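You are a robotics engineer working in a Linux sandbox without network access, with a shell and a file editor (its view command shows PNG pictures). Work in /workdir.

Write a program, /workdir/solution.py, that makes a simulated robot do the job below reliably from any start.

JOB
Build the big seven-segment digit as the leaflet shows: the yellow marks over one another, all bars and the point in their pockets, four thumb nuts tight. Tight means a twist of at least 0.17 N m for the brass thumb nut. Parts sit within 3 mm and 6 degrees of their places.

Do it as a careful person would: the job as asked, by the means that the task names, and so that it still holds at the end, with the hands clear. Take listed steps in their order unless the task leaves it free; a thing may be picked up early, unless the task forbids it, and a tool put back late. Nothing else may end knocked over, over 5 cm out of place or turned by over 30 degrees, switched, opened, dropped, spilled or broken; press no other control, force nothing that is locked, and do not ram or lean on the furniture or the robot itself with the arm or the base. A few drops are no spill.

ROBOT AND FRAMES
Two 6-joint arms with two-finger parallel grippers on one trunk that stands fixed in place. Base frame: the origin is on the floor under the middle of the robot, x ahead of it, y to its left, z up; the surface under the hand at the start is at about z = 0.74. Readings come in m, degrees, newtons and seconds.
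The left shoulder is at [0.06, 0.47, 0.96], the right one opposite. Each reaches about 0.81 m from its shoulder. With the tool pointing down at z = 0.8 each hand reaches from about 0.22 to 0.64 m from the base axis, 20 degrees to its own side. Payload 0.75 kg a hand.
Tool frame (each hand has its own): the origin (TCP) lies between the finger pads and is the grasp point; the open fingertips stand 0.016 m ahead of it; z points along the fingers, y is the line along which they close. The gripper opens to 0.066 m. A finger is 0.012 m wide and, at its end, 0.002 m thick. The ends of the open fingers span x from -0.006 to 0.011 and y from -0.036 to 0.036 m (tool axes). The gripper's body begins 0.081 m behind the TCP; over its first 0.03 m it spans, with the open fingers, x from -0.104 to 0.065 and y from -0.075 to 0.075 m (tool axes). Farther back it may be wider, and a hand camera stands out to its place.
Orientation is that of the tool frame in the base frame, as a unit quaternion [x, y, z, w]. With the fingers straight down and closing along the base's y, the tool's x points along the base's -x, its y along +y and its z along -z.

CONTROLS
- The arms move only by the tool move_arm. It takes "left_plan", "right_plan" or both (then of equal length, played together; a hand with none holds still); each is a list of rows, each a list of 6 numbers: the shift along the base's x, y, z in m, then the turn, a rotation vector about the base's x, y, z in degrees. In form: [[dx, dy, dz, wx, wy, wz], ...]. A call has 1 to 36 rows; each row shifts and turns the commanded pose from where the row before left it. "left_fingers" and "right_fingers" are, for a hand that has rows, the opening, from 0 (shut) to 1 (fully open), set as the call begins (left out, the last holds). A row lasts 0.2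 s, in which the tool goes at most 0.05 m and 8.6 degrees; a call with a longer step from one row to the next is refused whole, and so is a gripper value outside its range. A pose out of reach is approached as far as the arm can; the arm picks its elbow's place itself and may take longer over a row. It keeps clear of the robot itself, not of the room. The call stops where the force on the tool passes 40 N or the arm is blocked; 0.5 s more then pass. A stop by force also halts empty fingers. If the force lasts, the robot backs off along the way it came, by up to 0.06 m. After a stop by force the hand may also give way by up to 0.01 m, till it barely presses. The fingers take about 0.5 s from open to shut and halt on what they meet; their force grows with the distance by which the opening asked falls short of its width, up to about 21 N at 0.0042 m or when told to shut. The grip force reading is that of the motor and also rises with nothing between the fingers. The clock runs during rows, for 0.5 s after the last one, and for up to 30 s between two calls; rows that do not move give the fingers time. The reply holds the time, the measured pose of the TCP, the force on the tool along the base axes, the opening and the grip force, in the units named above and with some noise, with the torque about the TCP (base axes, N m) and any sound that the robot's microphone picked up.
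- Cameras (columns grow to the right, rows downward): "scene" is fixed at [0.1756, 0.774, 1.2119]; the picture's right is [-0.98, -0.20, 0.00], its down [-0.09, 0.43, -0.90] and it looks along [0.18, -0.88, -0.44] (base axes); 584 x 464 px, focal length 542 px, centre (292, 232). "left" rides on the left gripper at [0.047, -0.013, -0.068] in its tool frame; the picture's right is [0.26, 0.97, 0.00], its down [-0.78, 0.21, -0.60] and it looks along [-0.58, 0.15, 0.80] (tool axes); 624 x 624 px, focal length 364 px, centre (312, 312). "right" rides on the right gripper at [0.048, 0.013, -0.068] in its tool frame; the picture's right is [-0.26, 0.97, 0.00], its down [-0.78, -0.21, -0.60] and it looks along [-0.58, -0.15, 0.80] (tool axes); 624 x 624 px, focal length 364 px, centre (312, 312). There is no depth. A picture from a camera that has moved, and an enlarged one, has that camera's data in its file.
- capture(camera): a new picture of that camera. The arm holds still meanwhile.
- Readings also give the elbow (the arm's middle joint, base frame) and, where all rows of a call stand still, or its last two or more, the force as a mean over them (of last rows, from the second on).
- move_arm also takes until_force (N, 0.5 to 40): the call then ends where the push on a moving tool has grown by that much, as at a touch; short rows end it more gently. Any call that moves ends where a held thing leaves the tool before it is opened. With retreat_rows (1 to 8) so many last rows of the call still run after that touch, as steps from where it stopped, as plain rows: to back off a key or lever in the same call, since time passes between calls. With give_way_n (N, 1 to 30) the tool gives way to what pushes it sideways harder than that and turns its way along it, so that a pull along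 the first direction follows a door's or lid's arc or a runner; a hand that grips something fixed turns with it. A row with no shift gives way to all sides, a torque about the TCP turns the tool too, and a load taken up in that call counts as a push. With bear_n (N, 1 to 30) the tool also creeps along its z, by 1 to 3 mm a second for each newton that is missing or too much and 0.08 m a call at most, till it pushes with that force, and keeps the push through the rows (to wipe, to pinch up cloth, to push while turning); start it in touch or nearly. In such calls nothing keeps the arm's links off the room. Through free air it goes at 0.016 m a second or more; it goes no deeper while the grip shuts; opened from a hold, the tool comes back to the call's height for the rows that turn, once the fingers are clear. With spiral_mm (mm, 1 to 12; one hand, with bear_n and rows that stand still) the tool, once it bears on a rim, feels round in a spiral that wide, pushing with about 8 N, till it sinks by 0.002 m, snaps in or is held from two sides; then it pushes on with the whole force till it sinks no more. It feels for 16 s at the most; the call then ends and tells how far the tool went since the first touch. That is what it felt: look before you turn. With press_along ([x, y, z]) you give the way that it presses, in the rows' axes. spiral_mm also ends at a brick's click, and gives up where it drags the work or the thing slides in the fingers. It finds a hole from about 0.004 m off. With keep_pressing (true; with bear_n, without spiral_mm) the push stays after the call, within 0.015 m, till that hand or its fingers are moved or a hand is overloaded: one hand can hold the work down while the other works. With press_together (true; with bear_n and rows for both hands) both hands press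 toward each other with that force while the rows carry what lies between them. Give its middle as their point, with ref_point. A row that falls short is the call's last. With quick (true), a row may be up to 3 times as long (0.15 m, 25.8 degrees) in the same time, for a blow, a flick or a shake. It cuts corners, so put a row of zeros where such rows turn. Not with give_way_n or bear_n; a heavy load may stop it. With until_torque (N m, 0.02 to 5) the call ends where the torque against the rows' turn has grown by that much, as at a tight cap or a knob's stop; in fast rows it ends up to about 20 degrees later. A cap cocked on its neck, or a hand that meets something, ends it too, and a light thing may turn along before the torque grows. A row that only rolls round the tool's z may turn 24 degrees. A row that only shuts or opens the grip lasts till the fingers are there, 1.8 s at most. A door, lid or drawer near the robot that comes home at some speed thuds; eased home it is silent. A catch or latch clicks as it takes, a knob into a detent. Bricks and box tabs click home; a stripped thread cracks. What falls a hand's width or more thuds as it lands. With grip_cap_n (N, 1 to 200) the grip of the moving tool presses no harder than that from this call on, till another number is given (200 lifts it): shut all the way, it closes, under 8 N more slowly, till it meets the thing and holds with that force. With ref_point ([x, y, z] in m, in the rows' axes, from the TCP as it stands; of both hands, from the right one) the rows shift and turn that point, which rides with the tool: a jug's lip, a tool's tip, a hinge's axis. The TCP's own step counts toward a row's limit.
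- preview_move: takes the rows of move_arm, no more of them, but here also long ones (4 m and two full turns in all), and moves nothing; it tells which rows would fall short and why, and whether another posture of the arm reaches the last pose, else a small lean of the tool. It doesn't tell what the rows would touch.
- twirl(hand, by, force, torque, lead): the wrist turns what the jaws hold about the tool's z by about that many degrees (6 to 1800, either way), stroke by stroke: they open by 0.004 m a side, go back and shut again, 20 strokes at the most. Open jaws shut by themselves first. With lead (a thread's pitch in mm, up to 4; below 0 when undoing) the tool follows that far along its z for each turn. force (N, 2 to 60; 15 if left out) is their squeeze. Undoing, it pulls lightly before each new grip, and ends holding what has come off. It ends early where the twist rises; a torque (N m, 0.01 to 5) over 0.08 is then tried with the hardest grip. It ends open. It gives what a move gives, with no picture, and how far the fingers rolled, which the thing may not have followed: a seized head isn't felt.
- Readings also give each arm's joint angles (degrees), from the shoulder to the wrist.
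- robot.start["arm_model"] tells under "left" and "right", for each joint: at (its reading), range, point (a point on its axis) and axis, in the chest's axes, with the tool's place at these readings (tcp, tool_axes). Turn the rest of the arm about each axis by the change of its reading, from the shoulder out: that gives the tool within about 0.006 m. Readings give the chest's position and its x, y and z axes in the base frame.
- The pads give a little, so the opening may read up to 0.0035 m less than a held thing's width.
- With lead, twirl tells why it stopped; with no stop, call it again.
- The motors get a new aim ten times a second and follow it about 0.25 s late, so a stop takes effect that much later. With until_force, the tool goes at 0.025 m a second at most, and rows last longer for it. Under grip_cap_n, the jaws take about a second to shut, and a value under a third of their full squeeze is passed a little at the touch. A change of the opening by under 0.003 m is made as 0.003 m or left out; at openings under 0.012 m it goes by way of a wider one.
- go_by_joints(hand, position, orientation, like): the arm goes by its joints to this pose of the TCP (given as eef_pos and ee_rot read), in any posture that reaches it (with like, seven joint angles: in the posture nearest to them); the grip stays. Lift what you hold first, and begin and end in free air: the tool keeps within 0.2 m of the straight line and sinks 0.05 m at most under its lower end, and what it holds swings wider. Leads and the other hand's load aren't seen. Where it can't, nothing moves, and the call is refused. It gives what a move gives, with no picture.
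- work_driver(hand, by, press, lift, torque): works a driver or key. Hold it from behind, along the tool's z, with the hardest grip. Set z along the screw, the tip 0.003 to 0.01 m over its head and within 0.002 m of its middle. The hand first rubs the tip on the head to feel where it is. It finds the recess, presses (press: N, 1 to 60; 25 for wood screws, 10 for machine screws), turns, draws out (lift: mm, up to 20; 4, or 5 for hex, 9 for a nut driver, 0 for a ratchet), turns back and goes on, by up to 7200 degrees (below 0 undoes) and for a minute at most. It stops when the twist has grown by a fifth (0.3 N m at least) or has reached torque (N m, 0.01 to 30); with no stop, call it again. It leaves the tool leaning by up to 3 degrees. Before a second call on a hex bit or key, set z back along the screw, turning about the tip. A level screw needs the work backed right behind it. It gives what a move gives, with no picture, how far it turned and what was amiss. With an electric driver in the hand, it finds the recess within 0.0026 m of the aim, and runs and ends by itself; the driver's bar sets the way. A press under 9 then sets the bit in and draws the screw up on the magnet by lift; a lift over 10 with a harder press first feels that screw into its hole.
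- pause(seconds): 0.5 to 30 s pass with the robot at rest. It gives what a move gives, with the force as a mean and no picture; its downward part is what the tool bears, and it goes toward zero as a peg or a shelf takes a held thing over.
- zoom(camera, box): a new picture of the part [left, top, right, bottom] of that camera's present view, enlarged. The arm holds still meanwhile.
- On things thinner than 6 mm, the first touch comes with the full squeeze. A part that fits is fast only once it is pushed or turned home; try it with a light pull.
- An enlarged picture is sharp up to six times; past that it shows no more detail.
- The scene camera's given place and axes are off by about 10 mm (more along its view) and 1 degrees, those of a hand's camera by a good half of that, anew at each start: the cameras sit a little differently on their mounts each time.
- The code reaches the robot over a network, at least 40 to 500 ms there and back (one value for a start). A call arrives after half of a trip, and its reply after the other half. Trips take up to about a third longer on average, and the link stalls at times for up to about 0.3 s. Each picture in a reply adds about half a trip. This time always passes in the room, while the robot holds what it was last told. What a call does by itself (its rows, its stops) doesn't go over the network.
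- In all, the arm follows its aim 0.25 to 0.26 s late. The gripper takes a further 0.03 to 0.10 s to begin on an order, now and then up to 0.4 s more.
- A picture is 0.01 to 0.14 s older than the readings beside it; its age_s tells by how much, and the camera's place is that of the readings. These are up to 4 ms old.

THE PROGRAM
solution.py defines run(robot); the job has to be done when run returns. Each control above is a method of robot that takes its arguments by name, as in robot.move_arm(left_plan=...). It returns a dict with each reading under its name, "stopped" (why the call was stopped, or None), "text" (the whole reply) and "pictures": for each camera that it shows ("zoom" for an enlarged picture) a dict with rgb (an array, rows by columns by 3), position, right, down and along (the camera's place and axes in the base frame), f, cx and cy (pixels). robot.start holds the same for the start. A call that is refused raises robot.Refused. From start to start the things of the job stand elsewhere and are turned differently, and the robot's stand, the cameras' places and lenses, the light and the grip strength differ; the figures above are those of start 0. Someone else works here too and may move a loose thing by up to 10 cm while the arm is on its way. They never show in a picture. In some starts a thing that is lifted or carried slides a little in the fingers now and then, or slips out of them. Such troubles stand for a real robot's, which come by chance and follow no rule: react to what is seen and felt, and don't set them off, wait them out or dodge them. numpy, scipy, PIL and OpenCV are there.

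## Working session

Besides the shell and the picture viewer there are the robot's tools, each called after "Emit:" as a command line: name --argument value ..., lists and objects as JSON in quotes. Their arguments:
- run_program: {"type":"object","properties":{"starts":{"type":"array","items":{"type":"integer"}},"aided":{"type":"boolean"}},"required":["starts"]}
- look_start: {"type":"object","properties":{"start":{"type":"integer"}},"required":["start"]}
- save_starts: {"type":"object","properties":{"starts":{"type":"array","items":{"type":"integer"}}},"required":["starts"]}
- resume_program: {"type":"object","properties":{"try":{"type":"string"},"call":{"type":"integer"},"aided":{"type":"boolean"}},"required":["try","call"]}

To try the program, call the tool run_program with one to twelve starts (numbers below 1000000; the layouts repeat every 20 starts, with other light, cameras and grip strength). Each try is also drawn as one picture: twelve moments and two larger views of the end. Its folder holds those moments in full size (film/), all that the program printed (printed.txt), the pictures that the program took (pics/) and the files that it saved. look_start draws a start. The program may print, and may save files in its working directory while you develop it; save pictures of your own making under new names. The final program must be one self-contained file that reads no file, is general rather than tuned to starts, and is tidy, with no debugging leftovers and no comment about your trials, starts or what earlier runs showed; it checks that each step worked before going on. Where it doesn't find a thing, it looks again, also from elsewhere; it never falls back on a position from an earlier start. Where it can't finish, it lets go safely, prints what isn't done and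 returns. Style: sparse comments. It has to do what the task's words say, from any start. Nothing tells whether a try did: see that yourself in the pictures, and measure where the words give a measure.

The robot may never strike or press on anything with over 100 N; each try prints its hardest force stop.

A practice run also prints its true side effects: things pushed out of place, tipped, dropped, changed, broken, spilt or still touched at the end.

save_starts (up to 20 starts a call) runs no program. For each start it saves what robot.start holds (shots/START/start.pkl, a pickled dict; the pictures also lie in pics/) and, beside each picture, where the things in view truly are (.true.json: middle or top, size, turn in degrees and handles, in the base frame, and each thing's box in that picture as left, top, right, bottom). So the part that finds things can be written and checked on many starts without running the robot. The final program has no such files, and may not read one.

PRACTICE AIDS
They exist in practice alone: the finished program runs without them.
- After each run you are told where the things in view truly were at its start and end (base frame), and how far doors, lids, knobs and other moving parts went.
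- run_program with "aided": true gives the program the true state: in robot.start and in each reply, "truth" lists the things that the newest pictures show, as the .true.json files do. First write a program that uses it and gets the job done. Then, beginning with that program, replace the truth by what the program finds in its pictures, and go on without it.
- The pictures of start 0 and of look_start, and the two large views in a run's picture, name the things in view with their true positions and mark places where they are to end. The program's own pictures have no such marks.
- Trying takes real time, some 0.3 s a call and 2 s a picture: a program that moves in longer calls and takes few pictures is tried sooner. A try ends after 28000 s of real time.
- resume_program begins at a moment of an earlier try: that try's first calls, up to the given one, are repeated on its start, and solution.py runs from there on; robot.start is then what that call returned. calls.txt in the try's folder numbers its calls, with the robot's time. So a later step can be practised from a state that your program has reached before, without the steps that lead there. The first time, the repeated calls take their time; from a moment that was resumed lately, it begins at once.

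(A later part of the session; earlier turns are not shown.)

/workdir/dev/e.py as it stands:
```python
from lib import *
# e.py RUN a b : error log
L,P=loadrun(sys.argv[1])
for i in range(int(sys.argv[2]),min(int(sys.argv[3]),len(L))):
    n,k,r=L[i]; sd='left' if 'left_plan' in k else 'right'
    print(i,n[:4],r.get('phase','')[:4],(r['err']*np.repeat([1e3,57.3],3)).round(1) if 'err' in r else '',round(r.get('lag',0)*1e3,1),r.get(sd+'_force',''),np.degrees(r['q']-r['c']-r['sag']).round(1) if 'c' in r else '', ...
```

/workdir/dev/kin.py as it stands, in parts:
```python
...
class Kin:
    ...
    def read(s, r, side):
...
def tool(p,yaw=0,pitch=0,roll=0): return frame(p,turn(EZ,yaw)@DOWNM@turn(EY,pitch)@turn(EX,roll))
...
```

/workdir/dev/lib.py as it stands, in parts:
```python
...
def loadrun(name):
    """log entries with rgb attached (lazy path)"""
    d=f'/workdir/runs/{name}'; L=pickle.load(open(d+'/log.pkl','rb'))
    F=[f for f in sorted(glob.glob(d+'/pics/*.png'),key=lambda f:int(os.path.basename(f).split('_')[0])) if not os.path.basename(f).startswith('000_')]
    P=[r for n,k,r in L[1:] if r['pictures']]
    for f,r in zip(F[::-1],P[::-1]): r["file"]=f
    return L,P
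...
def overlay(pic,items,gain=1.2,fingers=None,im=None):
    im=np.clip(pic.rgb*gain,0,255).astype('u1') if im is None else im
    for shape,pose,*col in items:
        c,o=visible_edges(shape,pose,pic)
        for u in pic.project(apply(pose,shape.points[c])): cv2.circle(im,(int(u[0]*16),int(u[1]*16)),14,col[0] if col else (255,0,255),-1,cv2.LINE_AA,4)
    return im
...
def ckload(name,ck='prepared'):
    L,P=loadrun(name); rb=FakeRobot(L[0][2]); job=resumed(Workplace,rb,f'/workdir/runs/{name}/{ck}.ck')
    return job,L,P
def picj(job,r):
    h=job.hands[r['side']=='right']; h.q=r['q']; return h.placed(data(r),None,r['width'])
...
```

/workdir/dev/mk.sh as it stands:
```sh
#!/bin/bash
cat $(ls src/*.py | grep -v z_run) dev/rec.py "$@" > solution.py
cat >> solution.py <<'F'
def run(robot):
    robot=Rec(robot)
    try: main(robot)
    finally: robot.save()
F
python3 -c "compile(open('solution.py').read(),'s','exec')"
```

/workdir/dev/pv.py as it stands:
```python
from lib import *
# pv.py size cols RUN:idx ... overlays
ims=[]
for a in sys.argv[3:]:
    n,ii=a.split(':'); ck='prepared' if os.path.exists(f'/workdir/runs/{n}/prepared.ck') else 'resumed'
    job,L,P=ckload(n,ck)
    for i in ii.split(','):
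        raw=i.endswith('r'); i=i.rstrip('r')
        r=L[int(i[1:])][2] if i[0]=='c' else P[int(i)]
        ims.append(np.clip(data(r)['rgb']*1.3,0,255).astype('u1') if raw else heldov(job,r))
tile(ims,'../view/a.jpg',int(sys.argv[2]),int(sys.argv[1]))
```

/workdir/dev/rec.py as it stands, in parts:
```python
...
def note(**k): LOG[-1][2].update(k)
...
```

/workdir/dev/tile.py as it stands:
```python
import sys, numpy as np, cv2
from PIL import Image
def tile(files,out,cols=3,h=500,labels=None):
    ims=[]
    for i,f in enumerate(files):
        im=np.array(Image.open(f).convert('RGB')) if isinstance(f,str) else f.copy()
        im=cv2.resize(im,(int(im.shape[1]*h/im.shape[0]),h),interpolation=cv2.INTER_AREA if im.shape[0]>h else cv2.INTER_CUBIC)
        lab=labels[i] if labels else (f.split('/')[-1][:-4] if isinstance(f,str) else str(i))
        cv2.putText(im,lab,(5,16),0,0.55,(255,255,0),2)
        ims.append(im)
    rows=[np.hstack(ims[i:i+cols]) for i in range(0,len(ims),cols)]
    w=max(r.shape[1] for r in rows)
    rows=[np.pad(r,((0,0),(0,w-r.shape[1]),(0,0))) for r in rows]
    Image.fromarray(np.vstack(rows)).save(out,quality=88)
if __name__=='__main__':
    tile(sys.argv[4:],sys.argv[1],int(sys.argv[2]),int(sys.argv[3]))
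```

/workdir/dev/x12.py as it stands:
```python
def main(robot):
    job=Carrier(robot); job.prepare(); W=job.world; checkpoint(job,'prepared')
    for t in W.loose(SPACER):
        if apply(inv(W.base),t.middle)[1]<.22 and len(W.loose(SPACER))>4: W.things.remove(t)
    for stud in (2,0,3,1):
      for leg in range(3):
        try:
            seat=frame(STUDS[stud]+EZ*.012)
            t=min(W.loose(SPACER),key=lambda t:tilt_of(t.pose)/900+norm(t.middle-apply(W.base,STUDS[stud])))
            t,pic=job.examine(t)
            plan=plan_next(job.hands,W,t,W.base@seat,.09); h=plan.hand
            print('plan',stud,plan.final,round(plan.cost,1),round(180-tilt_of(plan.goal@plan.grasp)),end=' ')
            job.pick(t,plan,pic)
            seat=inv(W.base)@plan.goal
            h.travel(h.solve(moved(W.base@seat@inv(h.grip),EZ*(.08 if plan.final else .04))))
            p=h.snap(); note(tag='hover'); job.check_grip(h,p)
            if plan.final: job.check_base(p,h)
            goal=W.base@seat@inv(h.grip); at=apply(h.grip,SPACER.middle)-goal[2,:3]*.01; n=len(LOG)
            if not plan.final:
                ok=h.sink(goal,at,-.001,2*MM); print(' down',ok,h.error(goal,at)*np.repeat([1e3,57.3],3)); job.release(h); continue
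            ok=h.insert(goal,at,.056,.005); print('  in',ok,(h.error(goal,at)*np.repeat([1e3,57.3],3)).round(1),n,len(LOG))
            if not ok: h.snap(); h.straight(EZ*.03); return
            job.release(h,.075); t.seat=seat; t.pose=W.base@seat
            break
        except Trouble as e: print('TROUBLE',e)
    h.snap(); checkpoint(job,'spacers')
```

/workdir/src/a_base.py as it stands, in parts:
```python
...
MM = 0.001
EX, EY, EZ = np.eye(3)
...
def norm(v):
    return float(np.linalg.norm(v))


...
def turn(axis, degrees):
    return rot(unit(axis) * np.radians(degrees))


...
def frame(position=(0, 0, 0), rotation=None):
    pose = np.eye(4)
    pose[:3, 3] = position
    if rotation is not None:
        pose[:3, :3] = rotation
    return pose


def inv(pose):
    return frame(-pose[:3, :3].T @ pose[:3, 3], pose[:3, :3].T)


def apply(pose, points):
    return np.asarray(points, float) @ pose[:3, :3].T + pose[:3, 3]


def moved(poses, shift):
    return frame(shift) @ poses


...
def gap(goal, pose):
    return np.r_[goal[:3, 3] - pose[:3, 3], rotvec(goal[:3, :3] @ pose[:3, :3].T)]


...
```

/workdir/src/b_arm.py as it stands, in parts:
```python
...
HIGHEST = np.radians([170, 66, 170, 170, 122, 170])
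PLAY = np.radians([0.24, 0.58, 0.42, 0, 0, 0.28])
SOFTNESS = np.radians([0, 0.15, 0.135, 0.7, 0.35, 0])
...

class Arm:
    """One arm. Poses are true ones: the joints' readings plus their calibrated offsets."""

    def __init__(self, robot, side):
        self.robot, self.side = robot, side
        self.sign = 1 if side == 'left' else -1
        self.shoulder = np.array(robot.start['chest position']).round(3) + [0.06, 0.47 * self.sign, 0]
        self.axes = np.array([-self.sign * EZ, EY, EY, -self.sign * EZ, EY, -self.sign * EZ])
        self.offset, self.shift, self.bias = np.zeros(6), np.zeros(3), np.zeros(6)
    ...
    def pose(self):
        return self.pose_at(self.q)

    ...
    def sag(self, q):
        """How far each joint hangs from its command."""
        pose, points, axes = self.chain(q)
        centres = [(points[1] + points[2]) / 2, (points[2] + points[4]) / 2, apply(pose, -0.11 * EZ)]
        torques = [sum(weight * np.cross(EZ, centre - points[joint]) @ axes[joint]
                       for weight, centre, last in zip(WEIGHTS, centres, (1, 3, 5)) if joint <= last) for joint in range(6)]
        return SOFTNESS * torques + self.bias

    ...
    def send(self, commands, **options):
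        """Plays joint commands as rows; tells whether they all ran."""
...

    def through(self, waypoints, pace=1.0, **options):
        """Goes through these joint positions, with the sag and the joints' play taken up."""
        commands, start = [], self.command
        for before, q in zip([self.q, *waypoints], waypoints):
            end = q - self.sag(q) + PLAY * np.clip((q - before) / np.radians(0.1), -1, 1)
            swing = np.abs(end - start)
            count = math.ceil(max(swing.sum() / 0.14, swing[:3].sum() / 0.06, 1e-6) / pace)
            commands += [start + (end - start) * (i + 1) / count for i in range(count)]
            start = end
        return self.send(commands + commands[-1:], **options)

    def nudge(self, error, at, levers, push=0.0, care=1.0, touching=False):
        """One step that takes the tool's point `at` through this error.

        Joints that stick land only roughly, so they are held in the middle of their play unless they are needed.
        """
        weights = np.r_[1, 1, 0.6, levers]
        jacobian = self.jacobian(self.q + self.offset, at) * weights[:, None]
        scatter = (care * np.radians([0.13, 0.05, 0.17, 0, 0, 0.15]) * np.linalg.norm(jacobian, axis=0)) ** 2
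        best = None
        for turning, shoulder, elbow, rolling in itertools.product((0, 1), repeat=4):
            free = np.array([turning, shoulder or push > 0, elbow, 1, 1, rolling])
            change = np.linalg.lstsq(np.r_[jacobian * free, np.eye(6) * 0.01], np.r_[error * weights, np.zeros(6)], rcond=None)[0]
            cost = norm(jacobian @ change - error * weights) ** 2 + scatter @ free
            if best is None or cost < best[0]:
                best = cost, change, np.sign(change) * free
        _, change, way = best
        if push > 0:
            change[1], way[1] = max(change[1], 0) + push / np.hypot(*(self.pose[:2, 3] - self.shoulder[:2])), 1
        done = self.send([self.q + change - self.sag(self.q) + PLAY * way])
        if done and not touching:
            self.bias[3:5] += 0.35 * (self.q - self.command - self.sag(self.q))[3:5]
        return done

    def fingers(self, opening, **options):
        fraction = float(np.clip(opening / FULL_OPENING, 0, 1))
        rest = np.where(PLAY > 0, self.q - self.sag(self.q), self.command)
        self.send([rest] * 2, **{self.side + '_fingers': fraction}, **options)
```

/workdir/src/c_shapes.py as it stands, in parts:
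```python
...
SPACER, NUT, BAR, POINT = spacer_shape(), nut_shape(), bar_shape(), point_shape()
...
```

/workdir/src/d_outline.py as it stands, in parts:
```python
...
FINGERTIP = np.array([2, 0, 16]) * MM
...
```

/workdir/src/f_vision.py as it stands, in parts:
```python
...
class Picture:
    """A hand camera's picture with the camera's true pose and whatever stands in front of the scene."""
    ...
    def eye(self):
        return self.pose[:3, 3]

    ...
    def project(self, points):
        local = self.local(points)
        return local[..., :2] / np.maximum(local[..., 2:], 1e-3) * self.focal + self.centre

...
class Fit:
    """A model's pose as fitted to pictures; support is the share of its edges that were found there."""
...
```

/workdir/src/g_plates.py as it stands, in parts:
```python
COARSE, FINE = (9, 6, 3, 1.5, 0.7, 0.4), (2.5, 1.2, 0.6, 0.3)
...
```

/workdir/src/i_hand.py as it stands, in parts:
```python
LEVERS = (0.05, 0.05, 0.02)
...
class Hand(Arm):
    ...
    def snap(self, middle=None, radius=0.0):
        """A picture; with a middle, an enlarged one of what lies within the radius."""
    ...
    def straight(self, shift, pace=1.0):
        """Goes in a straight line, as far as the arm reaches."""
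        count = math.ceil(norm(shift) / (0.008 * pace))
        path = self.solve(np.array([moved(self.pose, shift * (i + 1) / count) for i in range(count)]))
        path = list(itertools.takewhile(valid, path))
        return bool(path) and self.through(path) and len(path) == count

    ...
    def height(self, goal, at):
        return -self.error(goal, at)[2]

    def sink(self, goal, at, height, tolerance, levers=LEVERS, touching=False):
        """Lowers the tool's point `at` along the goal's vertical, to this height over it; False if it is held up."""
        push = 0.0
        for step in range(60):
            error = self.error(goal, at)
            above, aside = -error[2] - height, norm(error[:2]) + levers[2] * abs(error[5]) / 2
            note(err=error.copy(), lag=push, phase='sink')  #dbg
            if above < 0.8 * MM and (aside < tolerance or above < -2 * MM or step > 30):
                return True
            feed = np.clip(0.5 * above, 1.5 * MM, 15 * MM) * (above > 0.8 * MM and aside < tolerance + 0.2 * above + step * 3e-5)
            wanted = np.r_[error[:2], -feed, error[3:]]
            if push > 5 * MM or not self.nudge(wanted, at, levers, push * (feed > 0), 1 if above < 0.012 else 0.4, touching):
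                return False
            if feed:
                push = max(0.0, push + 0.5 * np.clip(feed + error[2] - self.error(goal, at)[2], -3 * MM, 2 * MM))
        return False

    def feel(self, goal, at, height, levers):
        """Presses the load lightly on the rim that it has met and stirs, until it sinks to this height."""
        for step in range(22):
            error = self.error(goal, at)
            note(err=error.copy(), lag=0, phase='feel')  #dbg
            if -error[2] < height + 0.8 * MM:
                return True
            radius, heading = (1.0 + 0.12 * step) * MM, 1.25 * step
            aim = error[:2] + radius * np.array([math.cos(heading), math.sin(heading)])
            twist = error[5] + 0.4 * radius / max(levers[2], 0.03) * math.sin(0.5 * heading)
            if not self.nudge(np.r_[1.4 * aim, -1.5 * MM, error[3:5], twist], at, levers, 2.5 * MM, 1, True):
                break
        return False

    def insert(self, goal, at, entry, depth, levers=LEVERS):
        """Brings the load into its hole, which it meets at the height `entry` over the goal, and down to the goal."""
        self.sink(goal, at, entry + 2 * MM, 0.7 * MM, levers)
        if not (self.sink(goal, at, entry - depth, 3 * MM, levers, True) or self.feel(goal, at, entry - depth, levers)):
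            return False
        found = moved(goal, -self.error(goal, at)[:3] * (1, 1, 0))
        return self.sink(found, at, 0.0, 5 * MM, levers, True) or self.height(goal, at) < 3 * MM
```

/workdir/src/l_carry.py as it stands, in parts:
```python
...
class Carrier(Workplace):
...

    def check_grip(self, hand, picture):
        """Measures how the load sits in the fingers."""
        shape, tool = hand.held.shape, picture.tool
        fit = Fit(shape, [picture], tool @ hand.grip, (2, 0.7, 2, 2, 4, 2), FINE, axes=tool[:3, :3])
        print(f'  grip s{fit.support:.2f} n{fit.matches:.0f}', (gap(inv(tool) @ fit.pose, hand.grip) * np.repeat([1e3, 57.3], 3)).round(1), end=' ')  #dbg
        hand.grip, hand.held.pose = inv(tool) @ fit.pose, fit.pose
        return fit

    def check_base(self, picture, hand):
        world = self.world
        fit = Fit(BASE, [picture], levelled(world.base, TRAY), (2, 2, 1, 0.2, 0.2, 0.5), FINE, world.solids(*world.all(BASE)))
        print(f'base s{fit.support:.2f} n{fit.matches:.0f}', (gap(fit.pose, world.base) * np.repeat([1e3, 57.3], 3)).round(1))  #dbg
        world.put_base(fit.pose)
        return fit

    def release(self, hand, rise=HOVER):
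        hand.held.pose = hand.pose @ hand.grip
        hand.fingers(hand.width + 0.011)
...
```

View /workdir/view/a.png

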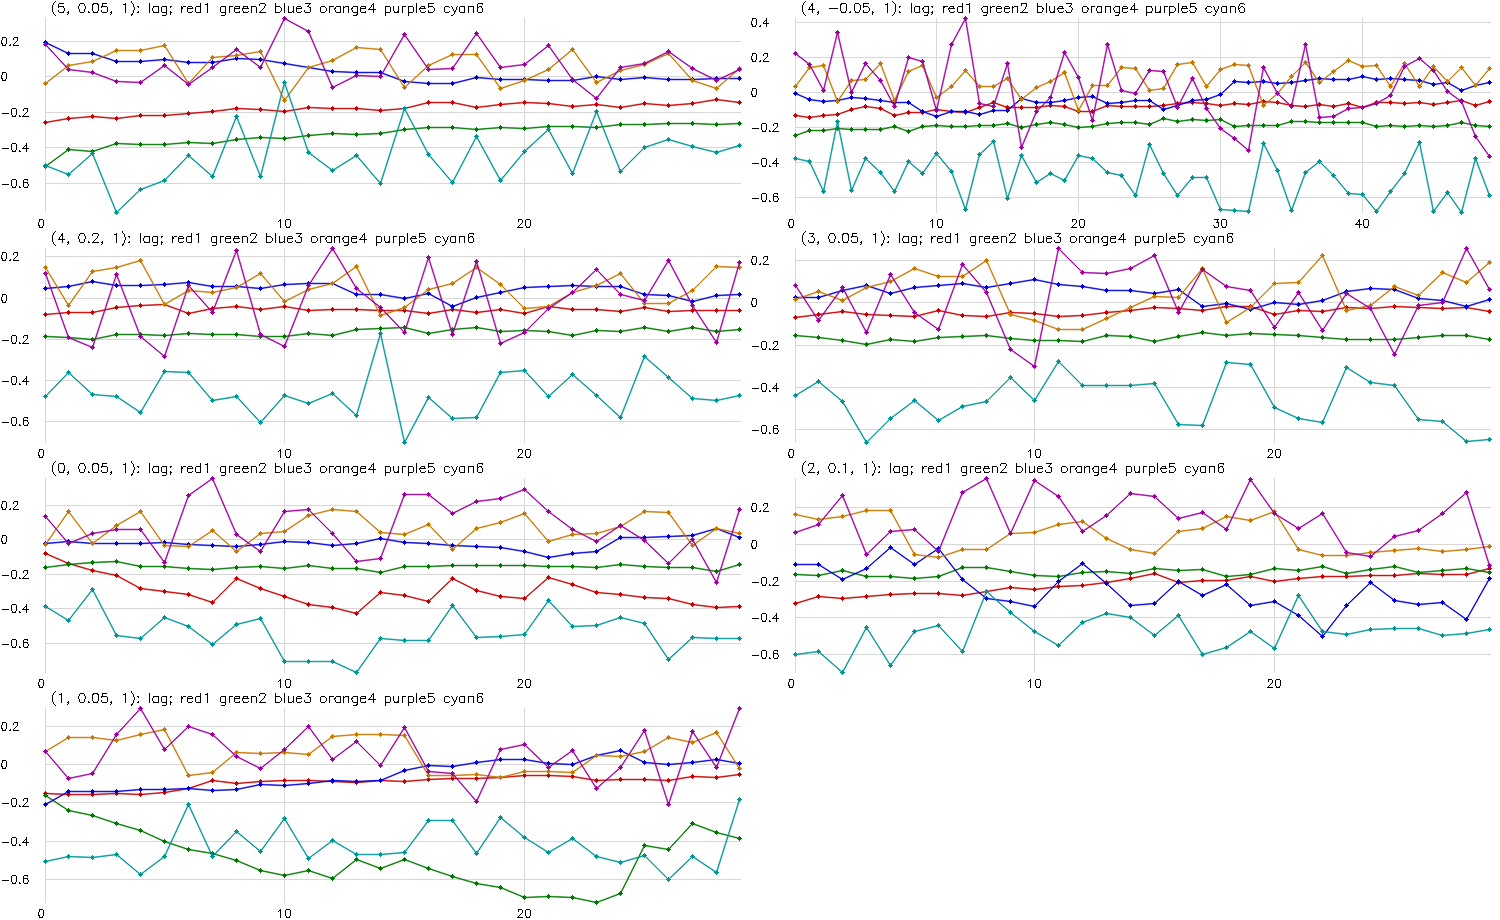

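```bash
cd /workdir
cd dev && python3 - <<'E'
from lib import *
job,L,P=ckload('017_start0'); r=P[-1]; p=picj(job,r); g=r['held'][1]
ims=[]
for spread in ((1,.5,1,1,1,1),(2,.7,2,2,4,2)):
    f=Fit(SPACER,[p],p.tool@g,spread,FINE,axes=p.tool[:3,:3]); print(f.support,f.matches,gap(inv(p.tool)@f.pose,g)*np.repeat([1e3,57.3],3))
    ims.append(f.pose)
u=p.project(apply(p.tool@g,SPACER.middle)).astype(int); out=[]
for T in [None,p.tool@g]+ims:
    d=dict(p.data); c=p.rgb[u[1]-60:u[1]+60,u[0]-60:u[0]+60]; d['rgb']=cv2.resize(c,None,fx=4,fy=4,interpolation=cv2.INTER_CUBIC); d['f']*=4; d['cx']=(d['cx']-u[0]+60)*4; d['cy']=(d['cy']-u[1]+60)*4
    q=Picture(d,p.pose,p.blockers); out.append(overlay(q,[] if T is None else [(SPACER,T,(0,255,255))],1.5))
tile(out,'../view/a.jpg',4,400)
E
```

```text
0.518561747841093 38.373569340240884 [ 0.37 -0.24 -0.82 -0.37 -0.27 -0.24]
0.47858377078291964 32.543696413238536 [ 5.84 -1.12  1.74  1.84 16.81  0.52]
```

View /workdir/view/a.jpg

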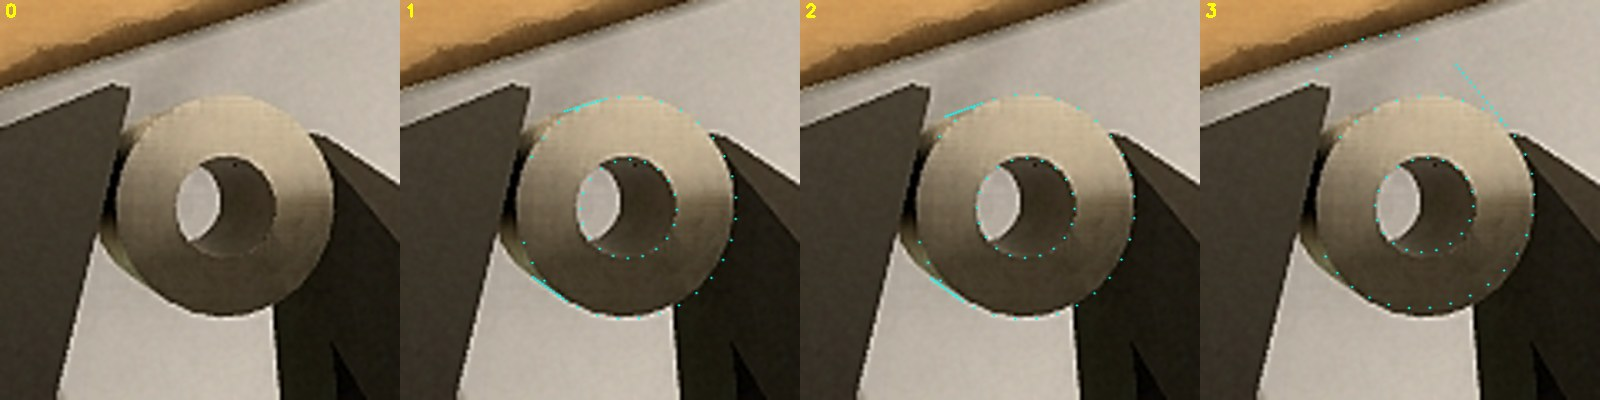

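```bash
cd /workdir && python3 - <<'E'
s=open('src/b_arm.py').read()
s=s.replace("PLAY = np.radians([0.24, 0.58, 0.42, 0, 0, 0.28])","PLAY = np.radians([0.27, 0.64, 0.36, 0, 0, 0.42])\nFLICK = np.radians([0, 0, 0, 0, 0, 1.3])")
i=s.index("    def through("); j=s.index("    def fingers(")
s=s[:i]+'''    def through(self, waypoints, pace=1.0, **options):
        """Goes through these joint positions, with the sag and the joints' play taken up."""
        commands = [self.command]
        for before, q in zip([self.q, *waypoints], waypoints):
            commands += steps(commands[-1], q - self.sag(q) + PLAY * np.clip((q - before) / np.radians(0.1), -1, 1), pace)
        return self.send(commands[1:] + commands[-1:], **options)

    def nudge(self, error, at, levers, push=0.0, care=1.0, touching=False):
        """One step that takes the tool's point `at` through this error.

        Joints that stick land only roughly, so they are held in the middle of their play unless they are needed.
        Small turns are only followed along with a larger one, hence the flick of the last joint.
        """
        weights = np.r_[1, 1, 0.6, levers]
        jacobian = self.jacobian(self.q + self.offset, at) * weights[:, None]
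        scatter = (care * np.radians([0.1, 0.05, 0.13, 0, 0, 0]) * np.linalg.norm(jacobian, axis=0)) ** 2
        best = None
        for turning, shoulder, elbow in itertools.product((0, 1), repeat=3):
            free = np.array([turning, shoulder or push > 0, elbow, 1, 1, 1])
            change = np.linalg.lstsq(np.r_[jacobian * free, np.eye(6) * 0.01], np.r_[error * weights, np.zeros(6)], rcond=None)[0]
            cost = norm(jacobian @ change - error * weights) ** 2 + scatter @ free
            if best is None or cost < best[0]:
                best = cost, change, np.r_[(np.sign(change) * free)[:5], 1]
        _, change, way = best
        if push > 0:
            change[1], way[1] = max(change[1], 0) + push / np.hypot(*(self.pose[:2, 3] - self.shoulder[:2])), 1
        command = self.q + change - self.sag(self.q) + PLAY * way
        done = self.send(steps(self.command, command - FLICK) + [command])
        if done and not touching:
            self.bias[3:5] += 0.25 * (self.q - self.command - self.sag(self.q))[3:5]
        return done

'''+s[j:]
s=s.replace("class Arm:",'''def steps(start, end, pace=1.0):
    """Joint positions on the way to the end, close enough to be rows."""
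    swing = np.abs(end - start)
    count = math.ceil(max(swing.sum() / 0.14, swing[:3].sum() / 0.06, 1e-6) / pace)
    return list(np.linspace(start, end, count + 1)[1:])


class Arm:''')
open('src/b_arm.py','w').write(s)
s=open('src/i_hand.py').read()
i=s.index("    def sink(")
s=s[:i]+'''    def sink(self, goal, at, height, tolerance, levers=LEVERS, touching=False):
        """Lowers the tool's point `at` along the goal's vertical, to this height over it; False if it is held up."""
        push = 0.0
        for step in range(45):
            error = self.error(goal, at)
            above, aside = -error[2] - height, norm(error[:2]) + levers[2] * abs(error[5]) / 2
            note(err=error.copy(), lag=push, phase='touch' if touching else 'sink')  #dbg
            if above < 0.8 * MM and (aside < tolerance + step * 3e-5 or above < -2 * MM):
                return True
            feed = np.clip((0.9 if touching else 0.6) * above, 1.5 * MM, 15 * MM)
            feed *= above > 0.8 * MM and aside < tolerance + 0.2 * above + step * 3e-5
            care = 1 if above < 0.012 else 0.4
            if not self.nudge(np.r_[error[:2], -feed, error[3:]], at, levers, push * (feed > 0), care, touching):
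                return False
            progress = self.error(goal, at)[2] - error[2]
            if feed and progress < 0.5 * feed and (self.force[2] > 6 or push > 3.5 * MM):
                note(err=self.error(goal, at), lag=push, phase='held')  #dbg
                return False
            if feed:
                push = push + MM if progress < 0.5 * feed else max(0.0, push - 0.5 * progress)
        return False

    def pass_rim(self, goal, at, height, depth, spread, levers):
        """Gets the load past a rim that it may meet at this height, by setting it down at one spot after another."""
        for attempt in range(18):
            aim = moved(goal, turn(EZ, 137.5 * attempt) @ EX * spread * math.sqrt(max(attempt - 1, 0)))
            self.sink(aim, at, height + 2 * MM, 0.7 * MM, levers)
            if self.sink(aim, at, height - depth, 3 * MM, levers, True):
                return True
            error = self.error(aim, at)
            if -error[2] < height - 2.2 * MM:
                return True
            self.nudge(np.r_[error[:2], 3 * MM, error[3:]], at, levers, touching=True)
            print(f'[{(-error[2] - height) * 1e3:.1f} {error[0] * 1e3:.1f},{error[1] * 1e3:.1f}]', end='')  #dbg
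        return False
'''
open('src/i_hand.py','w').write(s)
s=open('src/l_carry.py').read()
i=s.index("    def check_grip("); j=s.index("    def check_base(")
s=s[:i]+'''    def check_grip(self, hand, picture):
        """Measures how the load sits in the fingers; it may have slid or swung there."""
        shape, tool = hand.held.shape, picture.tool

        def attempt(slide, swing):
            pivot = tool @ frame(FINGERTIP - EZ * 3 * MM)
            guess = moved(pivot @ frame(rotation=turn(EY, swing)) @ inv(pivot) @ tool @ hand.grip, -EZ * slide)
            return Fit(shape, [picture], guess, (1, 0.5, 1, 1, 1.2, 1), FINE, axes=tool[:3, :3])
        fit = attempt(0, 0)
        if fit.support < 0.75:
            other = max((attempt(slide * MM, swing) for slide in (0, 3, 6) for swing in (-12, -6, 0, 6, 12)), key=lambda fit: fit.support)
            fit = other if other.support > fit.support + 0.15 else fit
        print(f'  grip s{fit.support:.2f} n{fit.matches:.0f}', (gap(inv(tool) @ fit.pose, hand.grip) * np.repeat([1e3, 57.3], 3)).round(1), end=' ')  #dbg
        hand.grip, hand.held.pose = inv(tool) @ fit.pose, fit.pose
        return fit

'''+s[j:]
s=s.replace("(2, 2, 1, 0.2, 0.2, 0.5), FINE, world.solids","(1.5, 1.5, 0.4, 0.15, 0.15, 0.4), FINE, world.solids")
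open('src/l_carry.py','w').write(s)
s=open('dev/x12.py').read()
s=s.replace("ok=h.insert(goal,at,.056,.005); print(","ok=h.pass_rim(goal,at,.056,.005,.6*MM,LEVERS); print('|',end=''); ok=ok and h.pass_rim(goal,at,.0427,.005,.25*MM,LEVERS) and (h.sink(goal,at,.012,3*MM,LEVERS,True) and h.sink(goal,at,.001,3*MM,LEVERS,True)); print(")
s=s.replace("if not ok: h.snap(); h.straight(EZ*.03); return","if h.height(goal,at)>.003: h.snap(); h.straight(EZ*.03); return")
open('dev/x12.py','w').write(s)
E
dev/mk.sh dev/x12.py
```

```text
(no output)
```

Emit:
run_program --starts '[0,3,11,7]' --aided true

```text
start 0: the program ran to its end; ended at 456 s after 232 calls; force stops 0; side effects: none; picture: runs/026_start0/film.png
truly, at the start (base frame, m): green lamp board middle [0.385, 0.075, 0.765], turned -90.0 degrees; black reflector middle [0.385, -0.235, 0.759], turned -90.0 degrees; red decimal point middle [0.452, -0.435, 0.76], turned 37.0 degrees; red segment bar middle [0.295, -0.345, 0.76], turned -90.0 degrees; red segment bar middle [0.295, -0.42, 0.76], turned -90.0 degrees; red segment bar middle [0.347, -0.345, 0.76], turned -90.0 degrees; red segment bar middle [0.347, -0.42, 0.76], turned -90.0 degrees; red segment bar middle [0.399, -0.345, 0.76], turned -90.0 degrees; red segment bar middle [0.399, -0.42, 0.76], turned -90.0 degrees; red segment bar middle [0.451, -0.345, 0.76], turned -90.0 degrees; white spacer middle [0.385, 0.21, 0.759], turned -107.0 degrees; white spacer middle [0.445, 0.201, 0.759], turned 56.0 degrees; white spacer middle [0.338, 0.251, 0.759], turned -104.0 degrees; white spacer middle [0.269, 0.297, 0.759], turned -108.0 degrees; brass thumb nut middle [0.293, 0.231, 0.756], turned 104.0 degrees; brass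 thumb nut middle [0.31, 0.321, 0.747], turned -73.0 degrees
truly, at the end (base frame, m): green lamp board middle [0.384, 0.076, 0.765], turned -89.0 degrees; black reflector middle [0.385, -0.235, 0.759], turned -90.0 degrees; red decimal point middle [0.452, -0.435, 0.76], turned 37.0 degrees; red segment bar middle [0.295, -0.345, 0.76], turned -90.0 degrees; red segment bar middle [0.295, -0.42, 0.76], turned -90.0 degrees; red segment bar middle [0.347, -0.345, 0.76], turned -90.0 degrees; red segment bar middle [0.347, -0.42, 0.76], turned -90.0 degrees; red segment bar middle [0.399, -0.345, 0.76], turned -90.0 degrees; red segment bar middle [0.399, -0.42, 0.76], turned -90.0 degrees; red segment bar middle [0.451, -0.345, 0.76], turned -90.0 degrees; white spacer middle [0.293, -0.033, 0.771], turned -125.0 degrees; white spacer middle [0.477, -0.032, 0.771], turned 111.0 degrees; white spacer middle [0.293, -0.128, 0.771], turned 101.0 degrees; white spacer middle [0.254, 0.001, 0.756], turned 33.0 degrees; brass thumb nut middle [0.293, 0.231, 0.756], turned 104.0 degrees; brass thumb nut middle [0.31, 0.321, 0.747], turned -73.0 degrees
calibration left 21 1.1 4.4
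calibration right 20 1.3 7.5
checkpoint prepared call 54
plan 2 True 0.0 0 pick spacer left s0.75 [-0.  -0.3  0.1  0.1  0.4 -0.1] err [-0.2 -0.7  0.1 -0.4  0.2 -0.2] w13.3
  grip s0.91 n56 [-0.4 -0.1 -0.3 -0.3 -0.4  0. ] base s0.89 n148 [-0.5  0.   0.1 -0.1  0.   0.2]
|  in True [-0.5  0.7 -1.   0.2 -0.6  0.1] 72 94
plan 0 True 1.8 23 pick spacer left s0.77 [ 0.6  0.2  0.1 -0.2  0.  -0.1] err [ 0.5 -0.   0.3 -0.2 -0.6  0.1] w13.9
  grip s0.77 n50 [-0.2 -0.1  0.1 -0.1 -0.1  0.1] base s0.95 n120 [ 0.5  0.3 -0.1 -0.   0.  -0.1]
[0.0 -1.4,1.9]|  in True [ 0.4  0.6 -1.2  0.2  0.5 -0.8] 112 139
plan 3 True 1.0 23 pick spacer left s0.70 [-0.3 -0.3 -0.1  0.1  0.2 -0.1] err [-0.5  0.6 -0.4 -0.  -0.2 -0.2] w13.3
  grip s0.93 n58 [ 0.5 -0.1 -0.7 -0.3  0.5  0.1] base s0.93 n147 [ 0.1 -0.8  0.4 -0.  -0.1 -0.1]
|  in True [ 0.3  0.2 -1.3 -0.2  0.  -0.3] 157 180
plan 1 False 2.5 0 pick spacer left s0.80 [ 0.  -0.6  0.2  0.1  0.2 -0.1] err [ 0.7 -0.7  0.8 -0.1 -0.1 -0.2] w13.1
  grip s0.94 n60 [ 1.2 -0.2 -0.9  0.1  0.3  0. ]  down True [-0.34  0.55  0.29 -0.4   0.05 -0.06]
TROUBLE the spacer is not where it was
plan 1 False 6.5 52 pick spacer left s0.75 [ 0.1 -0.4  0.2 -0.3  0.2  0. ] err [-0.2 -0.6 -0.7 -0.2  0.1 -0.5] w13.1
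  grip s0.71 n20 [-0.1 -0.3  0.4  0.   0.6 -0. ]  down False [ -0.37   5.56 -57.01   1.72   0.13   0.34]
checkpoint spacers call 232

start 3: the program ran to its end; ended at 529 s after 288 calls; force stops 0; side effects: none; picture: runs/026_start3/film.png
truly, at the start (base frame, m): green lamp board middle [0.485, 0.125, 0.765], turned -90.0 degrees; black reflector middle [0.485, -0.185, 0.759], turned -90.0 degrees; red decimal point middle [0.573, -0.393, 0.76], turned 62.0 degrees; red segment bar middle [0.395, -0.295, 0.76], turned -90.0 degrees; red segment bar middle [0.398, -0.383, 0.76], turned -54.0 degrees; red segment bar middle [0.447, -0.295, 0.76], turned -90.0 degrees; red segment bar middle [0.442, -0.384, 0.76], turned -87.0 degrees; red segment bar middle [0.499, -0.295, 0.76], turned -90.0 degrees; red segment bar middle [0.499, -0.37, 0.76], turned -90.0 degrees; red segment bar middle [0.567, -0.3, 0.76], turned -74.0 degrees; white spacer middle [0.491, 0.252, 0.759], turned -47.0 degrees; white spacer middle [0.447, 0.278, 0.759], turned 3.0 degrees; white spacer middle [0.403, 0.337, 0.759], turned -86.0 degrees; white spacer middle [0.572, 0.28, 0.759], turned -56.0 degrees; brass thumb nut middle [0.449, 0.342, 0.756], turned 27.0 degrees; brass thumb nut middle [0.549, 0.358, 0.751], turned 147.0 degrees
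truly, at the end (base frame, m): green lamp board middle [0.486, 0.123, 0.765], turned -91.0 degrees; black reflector middle [0.485, -0.185, 0.759], turned -90.0 degrees; red decimal point middle [0.573, -0.393, 0.76], turned 62.0 degrees; red segment bar middle [0.395, -0.295, 0.76], turned -90.0 degrees; red segment bar middle [0.398, -0.383, 0.76], turned -54.0 degrees; red segment bar middle [0.447, -0.295, 0.76], turned -90.0 degrees; red segment bar middle [0.442, -0.384, 0.76], turned -87.0 degrees; red segment bar middle [0.499, -0.295, 0.76], turned -90.0 degrees; red segment bar middle [0.499, -0.37, 0.76], turned -90.0 degrees; red segment bar middle [0.567, -0.3, 0.76], turned -74.0 degrees; white spacer middle [0.393, 0.018, 0.771], turned -47.0 degrees; white spacer middle [0.394, -0.079, 0.771], turned 62.0 degrees; white spacer middle [0.372, 0.056, 0.756], turned -44.0 degrees; white spacer middle [0.577, 0.018, 0.771], turned -40.0 degrees; brass thumb nut middle [0.449, 0.342, 0.756], turned 27.0 degrees; brass thumb nut middle [0.549, 0.358, 0.751], turned 146.0 degrees
calibration left 20 1.2 2.8
calibration right 20 0.9 4.3
checkpoint prepared call 54
plan 2 True 0.1 0 pick spacer left s0.78 [-0.  -0.1  0.1  0.2  0.2  0.3] err [-0.2 -0.7 -0.2  0.  -0.1 -0.2] w13.9
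  grip s0.80 n56 [ 0.1  0.3  0.5 -0.4 -0.  -0. ] base s0.85 n96 [-0.1 -0.1  0.   0.   0.   0. ]
|[0.4 0.1,0.5][0.4 -0.2,0.1][0.3 0.2,0.5][0.4 0.1,0.9][0.3 -0.5,0.4][0.6 0.4,0.2][0.3 -0.3,0.9][0.4 0.2,0.6][0.3 0.5,0.9][0.4 -0.9,0.9][0.3 0.2,0.2][0.3 -0.1,1.2]  in True [ 0.6  0.2 -0.7 -0.6 -0.2  0.1] 71 138
plan 0 True 3.1 37 pick spacer left s0.75 [-0.3  0.4 -0.3 -0.1 -0.1 -0.3] err [ 1.1  0.1  0.8 -0.1 -0.7  0. ] w13.9
  grip s0.88 n57 [ 0.1  0.1 -0.3  0.   0.1 -0. ] base s0.87 n99 [ 0.1  0.  -0.3 -0.   0.   0. ]
|[0.1 -0.3,0.7][0.2 -0.6,0.6]  in True [ 0.7 -0.2 -0.7  0.1  0.2 -1.7] 158 187
plan 3 True 1.0 22 pick spacer left s0.70 [ 0.5  0.2 -0.1 -0.3  0.1 -0.4] err [ 0.5  0.1 -0.  -0.2 -0.4  0.2] w13.4
  grip s0.92 n59 [-0.7  0.2 -1.1 -0.7 -0.1  0.3] base s0.90 n139 [ 0.1 -0.6  0.8 -0.1 -0.2 -0. ]
|  in True [ 0.5 -0.5 -1.1 -0.3  0.2 -0.7] 206 228
plan 1 False 3.9 0 pick spacer left s0.83 [-0.  -0.2  0.2  0.2  0.  -0.3] err [ 0.7 -0.4  0.3 -0.3 -0.7 -0.3] w13.6
  grip s0.95 n64 [ 0.7 -0.1 -0.5  0.5  0.1  0. ]  down True [-0.01  0.41  0.85 -0.46 -0.02  0.16]
TROUBLE the spacer is not where it was
plan 1 False 8.0 52 pick spacer left s0.73 [ 0.1 -0.   0.  -0.3  0.4 -0.1] err [-0.4 -0.  -0.4 -0.2  0.4 -0.8] w13.0
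  grip s0.71 n21 [-0.4  0.3  1.2  0.   0.1 -0. ]  down True [-0.1   0.4   0.42  0.09  0.59  0.28]
checkpoint spacers call 288

start 11: the program ran to its end; ended at 466 s after 214 calls; force stops 0; side effects: none; picture: runs/026_start11/film.png
truly, at the start (base frame, m): green lamp board middle [0.435, 0.175, 0.765], turned -90.0 degrees; black reflector middle [0.435, -0.135, 0.759], turned -90.0 degrees; red decimal point middle [0.485, -0.241, 0.76], turned 119.0 degrees; red segment bar middle [0.345, -0.245, 0.76], turned -90.0 degrees; red segment bar middle [0.345, -0.32, 0.76], turned -90.0 degrees; red segment bar middle [0.397, -0.245, 0.76], turned -90.0 degrees; red segment bar middle [0.39, -0.335, 0.76], turned 1.0 degrees; red segment bar middle [0.449, -0.245, 0.76], turned -90.0 degrees; red segment bar middle [0.449, -0.32, 0.76], turned -90.0 degrees; red segment bar middle [0.534, -0.254, 0.76], turned -145.0 degrees; white spacer middle [0.498, 0.396, 0.759], turned 91.0 degrees; white spacer middle [0.459, 0.415, 0.75], turned 26.0 degrees; white spacer middle [0.393, 0.409, 0.75], turned -162.0 degrees; white spacer middle [0.519, 0.282, 0.759], turned 90.0 degrees; brass thumb nut middle [0.342, 0.408, 0.751], turned -59.0 degrees; brass thumb nut middle [0.4, 0.291, 0.756], turned -7.0 degrees
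truly, at the end (base frame, m): green lamp board middle [0.435, 0.175, 0.765], turned -90.0 degrees; black reflector middle [0.435, -0.135, 0.759], turned -90.0 degrees; red decimal point middle [0.485, -0.241, 0.76], turned 119.0 degrees; red segment bar middle [0.345, -0.245, 0.76], turned -90.0 degrees; red segment bar middle [0.345, -0.32, 0.76], turned -90.0 degrees; red segment bar middle [0.397, -0.245, 0.76], turned -90.0 degrees; red segment bar middle [0.39, -0.335, 0.76], turned 1.0 degrees; red segment bar middle [0.449, -0.245, 0.76], turned -90.0 degrees; red segment bar middle [0.449, -0.32, 0.76], turned -90.0 degrees; red segment bar middle [0.534, -0.254, 0.76], turned -146.0 degrees; white spacer middle [0.527, -0.028, 0.771], turned -111.0 degrees; white spacer middle [0.343, -0.029, 0.771], turned 4.0 degrees; white spacer middle [0.343, 0.068, 0.771], turned 73.0 degrees; brass thumb nut middle [0.342, 0.408, 0.751], turned -60.0 degrees; brass thumb nut middle [0.4, 0.291, 0.756], turned -8.0 degrees; brass thumb nut middle [0.342, 0.314, 0.756], turned 36.0 degrees
calibration left 20 2.2 4.1
calibration right 21 1.5 3.9
checkpoint prepared call 53
plan 2 True 0.0 0 pick spacer left s0.90 [-0.4 -0.1  1.1  0.3 -0.2  0.2] err [ 0.5 -0.6 -0.7  0.  -0.2 -0.3] w13.1
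  grip s0.95 n54 [ 0.5  0.2 -0.8  0.2 -0.1  0. ] base s0.82 n79 [-0.2  0.7 -0.2  0.  -0.   0.1]
|  in True [-0.4 -0.1 -1.5 -0.7 -0.3  0.1] 70 86
plan 0 True 0.4 15 pick spacer left s1.00 [ 0.1  0.2  1.2 -0.  -0.3  0.1] err [ 0.4 -0.4  0.   0.  -0.2 -0.2] w13.3
  grip s0.92 n53 [ 0.7  0.2 -0.3  0.2 -0.4 -0. ] base s0.95 n118 [ 0.2 -0.6  0.1 -0.  -0.  -0. ]
|  in True [ 0.2 -0.3 -1.1 -0.1 -0.5 -0. ] 104 121
plan 3 True 0.5 7 pick spacer left s0.85 [-0.3  0.   1.1  0.4 -0.1 -0. ] err [-0.2  0.1  0.4  0.3 -0.5  0.1] w13.3
  grip s0.93 n58 [-0.8  0.1  0.3  0.6  0.1 -0.2] base s0.92 n93 [-0.5  0.8 -0.2  0.  -0.1 -0. ]
|[0.0 -1.0,0.2][0.3 -0.5,0.5]  in True [-0.9  0.3 -1.6  0.5 -0.   0.4] 140 165
plan 1 True 2.6 30 pick spacer left s0.81 [-0.2  0.4  0.7  0.6 -0.2  0. ] err [ 1.2 -0.1 -0.2 -0.  -0.5 -0.3] w13.0
  grip s0.94 n56 [ 0.3  0.1 -0.   0.6 -0.1 -0.3] base s0.94 n50 [ 0.1 -0.7  0.2  0.1  0.   0. ]
[-0.6 -0.9,0.6][-1.1 -0.9,0.7]|  in True [-0.3 -0.3 -1.  -0.3 -0.2 -0.2] 186 212
checkpoint spacers call 214

start 7: the program ran to its end; ended at 369 s after 185 calls; force stops 0; side effects: none; picture: runs/026_start7/film.png
truly, at the start (base frame, m): green lamp board middle [0.435, 0.125, 0.765], turned -90.0 degrees; black reflector middle [0.435, -0.185, 0.759], turned -90.0 degrees; red decimal point middle [0.51, -0.349, 0.76], turned -52.0 degrees; red segment bar middle [0.345, -0.295, 0.76], turned -90.0 degrees; red segment bar middle [0.35, -0.352, 0.76], turned -179.0 degrees; red segment bar middle [0.397, -0.295, 0.76], turned -90.0 degrees; red segment bar middle [0.397, -0.37, 0.76], turned -90.0 degrees; red segment bar middle [0.449, -0.295, 0.76], turned -90.0 degrees; red segment bar middle [0.449, -0.37, 0.76], turned -90.0 degrees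; red segment bar middle [0.501, -0.295, 0.76], turned -90.0 degrees; white spacer middle [0.354, 0.371, 0.75], turned 94.0 degrees; white spacer middle [0.425, 0.37, 0.747], turned 2.0 degrees; white spacer middle [0.385, 0.295, 0.759], turned -102.0 degrees; white spacer middle [0.516, 0.261, 0.759], turned -82.0 degrees; brass thumb nut middle [0.389, 0.216, 0.756], turned 5.0 degrees; brass thumb nut middle [0.502, 0.358, 0.751], turned 146.0 degrees
truly, at the end (base frame, m): green lamp board middle [0.435, 0.125, 0.765], turned -90.0 degrees; black reflector middle [0.435, -0.185, 0.759], turned -90.0 degrees; red decimal point middle [0.51, -0.349, 0.76], turned -52.0 degrees; red segment bar middle [0.345, -0.295, 0.76], turned -90.0 degrees; red segment bar middle [0.35, -0.352, 0.76], turned -179.0 degrees; red segment bar middle [0.397, -0.37, 0.76], turned -90.0 degrees; red segment bar middle [0.449, -0.295, 0.76], turned -90.0 degrees; red segment bar middle [0.449, -0.37, 0.76], turned -90.0 degrees; red segment bar middle [0.501, -0.295, 0.76], turned -90.0 degrees; white spacer middle [0.343, -0.078, 0.771], turned -33.0 degrees; white spacer middle [0.425, 0.37, 0.747], turned 2.0 degrees; white spacer middle [0.343, 0.017, 0.771], turned 20.0 degrees; white spacer middle [0.527, 0.018, 0.771], turned 173.0 degrees; brass thumb nut middle [0.389, 0.216, 0.756], turned 5.0 degrees; brass thumb nut middle [0.502, 0.358, 0.751], turned 146.0 degrees; brass thumb nut middle [0.337, 0.235, 0.756], turned 64.0 degrees
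calibration left 19 1.3 2.0
calibration right 19 1.4 2.9
checkpoint prepared call 55
plan 2 True 0.0 0 pick spacer left s0.84 [ 0.   0.3  0.2 -0.1  0.  -0.3] err [ 1.6 -1.1  2.6 -0.5 -0.9 -0.3] w13.7
  grip s0.81 n57 [ 1.1 -0.1 -0.3  0.   0.  -0. ] base s0.81 n166 [-0.5  0.3  0.1  0.1 -0.1  0.1]
|[0.7 -0.4,0.6]  in True [ 0.3  0.5 -1.2  0.1 -0.4  0.2] 72 96
plan 0 True 1.2 22 pick spacer left s0.80 [ 0.  -0.4  0.7  0.3 -0.1 -0.1] err [ 0.  -0.1  0.2  0.2  0.  -0.2] w13.7
  grip s0.79 n53 [ 0.1 -0.  -0.5 -0.1 -0.1  0.1] base s0.94 n112 [ 0.1 -0.6 -0.1 -0.2  0.   0. ]
|  in True [-0.1 -0.  -0.7 -0.4 -0.5 -0.3] 115 138
plan 3 True 0.5 15 pick spacer left s0.88 [ 0.1 -0.3  0.6  0.4 -0.2  0.1] err [ 0.6 -0.9 -0.5 -0.1 -0.6 -0.3] w13.3
  grip s0.90 n57 [ 0.8 -0.2 -0.2  0.4  0.1 -0.1] base s0.92 n132 [-0.1  0.6  0.2  0.  -0.  -0.2]
|  in True [-0.2  0.4 -0.7 -0.5 -0.4  0.5] 156 177
TROUBLE no hand can bring the spacer to its place
TROUBLE no hand can bring the spacer to its place
TROUBLE no hand can bring the spacer to its place
checkpoint spacers call 185
```

```bash
cd /workdir/dev
python3 - <<'E'
from lib import *
for n in ('026_start0','026_start3'):
    L,P=loadrun(n)
    print(n,[(i,k.get('camera'),r.get('tag','')) for i,(nm,k,r) in enumerate(L) if r['pictures'] and i>178 and nm in('capture','zoom')][-9:])
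E
python3 pv.py 400 4 026_start0:-6,-5,-4,-3 026_start3:-6,-5,-4,-3
```

```text
026_start0 [(184, 'left', ''), (187, 'left', ''), (199, 'left', 'hover'), (211, 'left', ''), (213, 'left', ''), (216, 'left', ''), (228, 'left', 'hover'), (232, 'left', '')]
026_start3 [(205, 'left', 'hover'), (231, 'left', ''), (234, 'left', ''), (245, 'left', 'hover'), (259, 'left', ''), (261, 'left', ''), (264, 'left', ''), (276, 'left', 'hover'), (288, 'left', '')]
```

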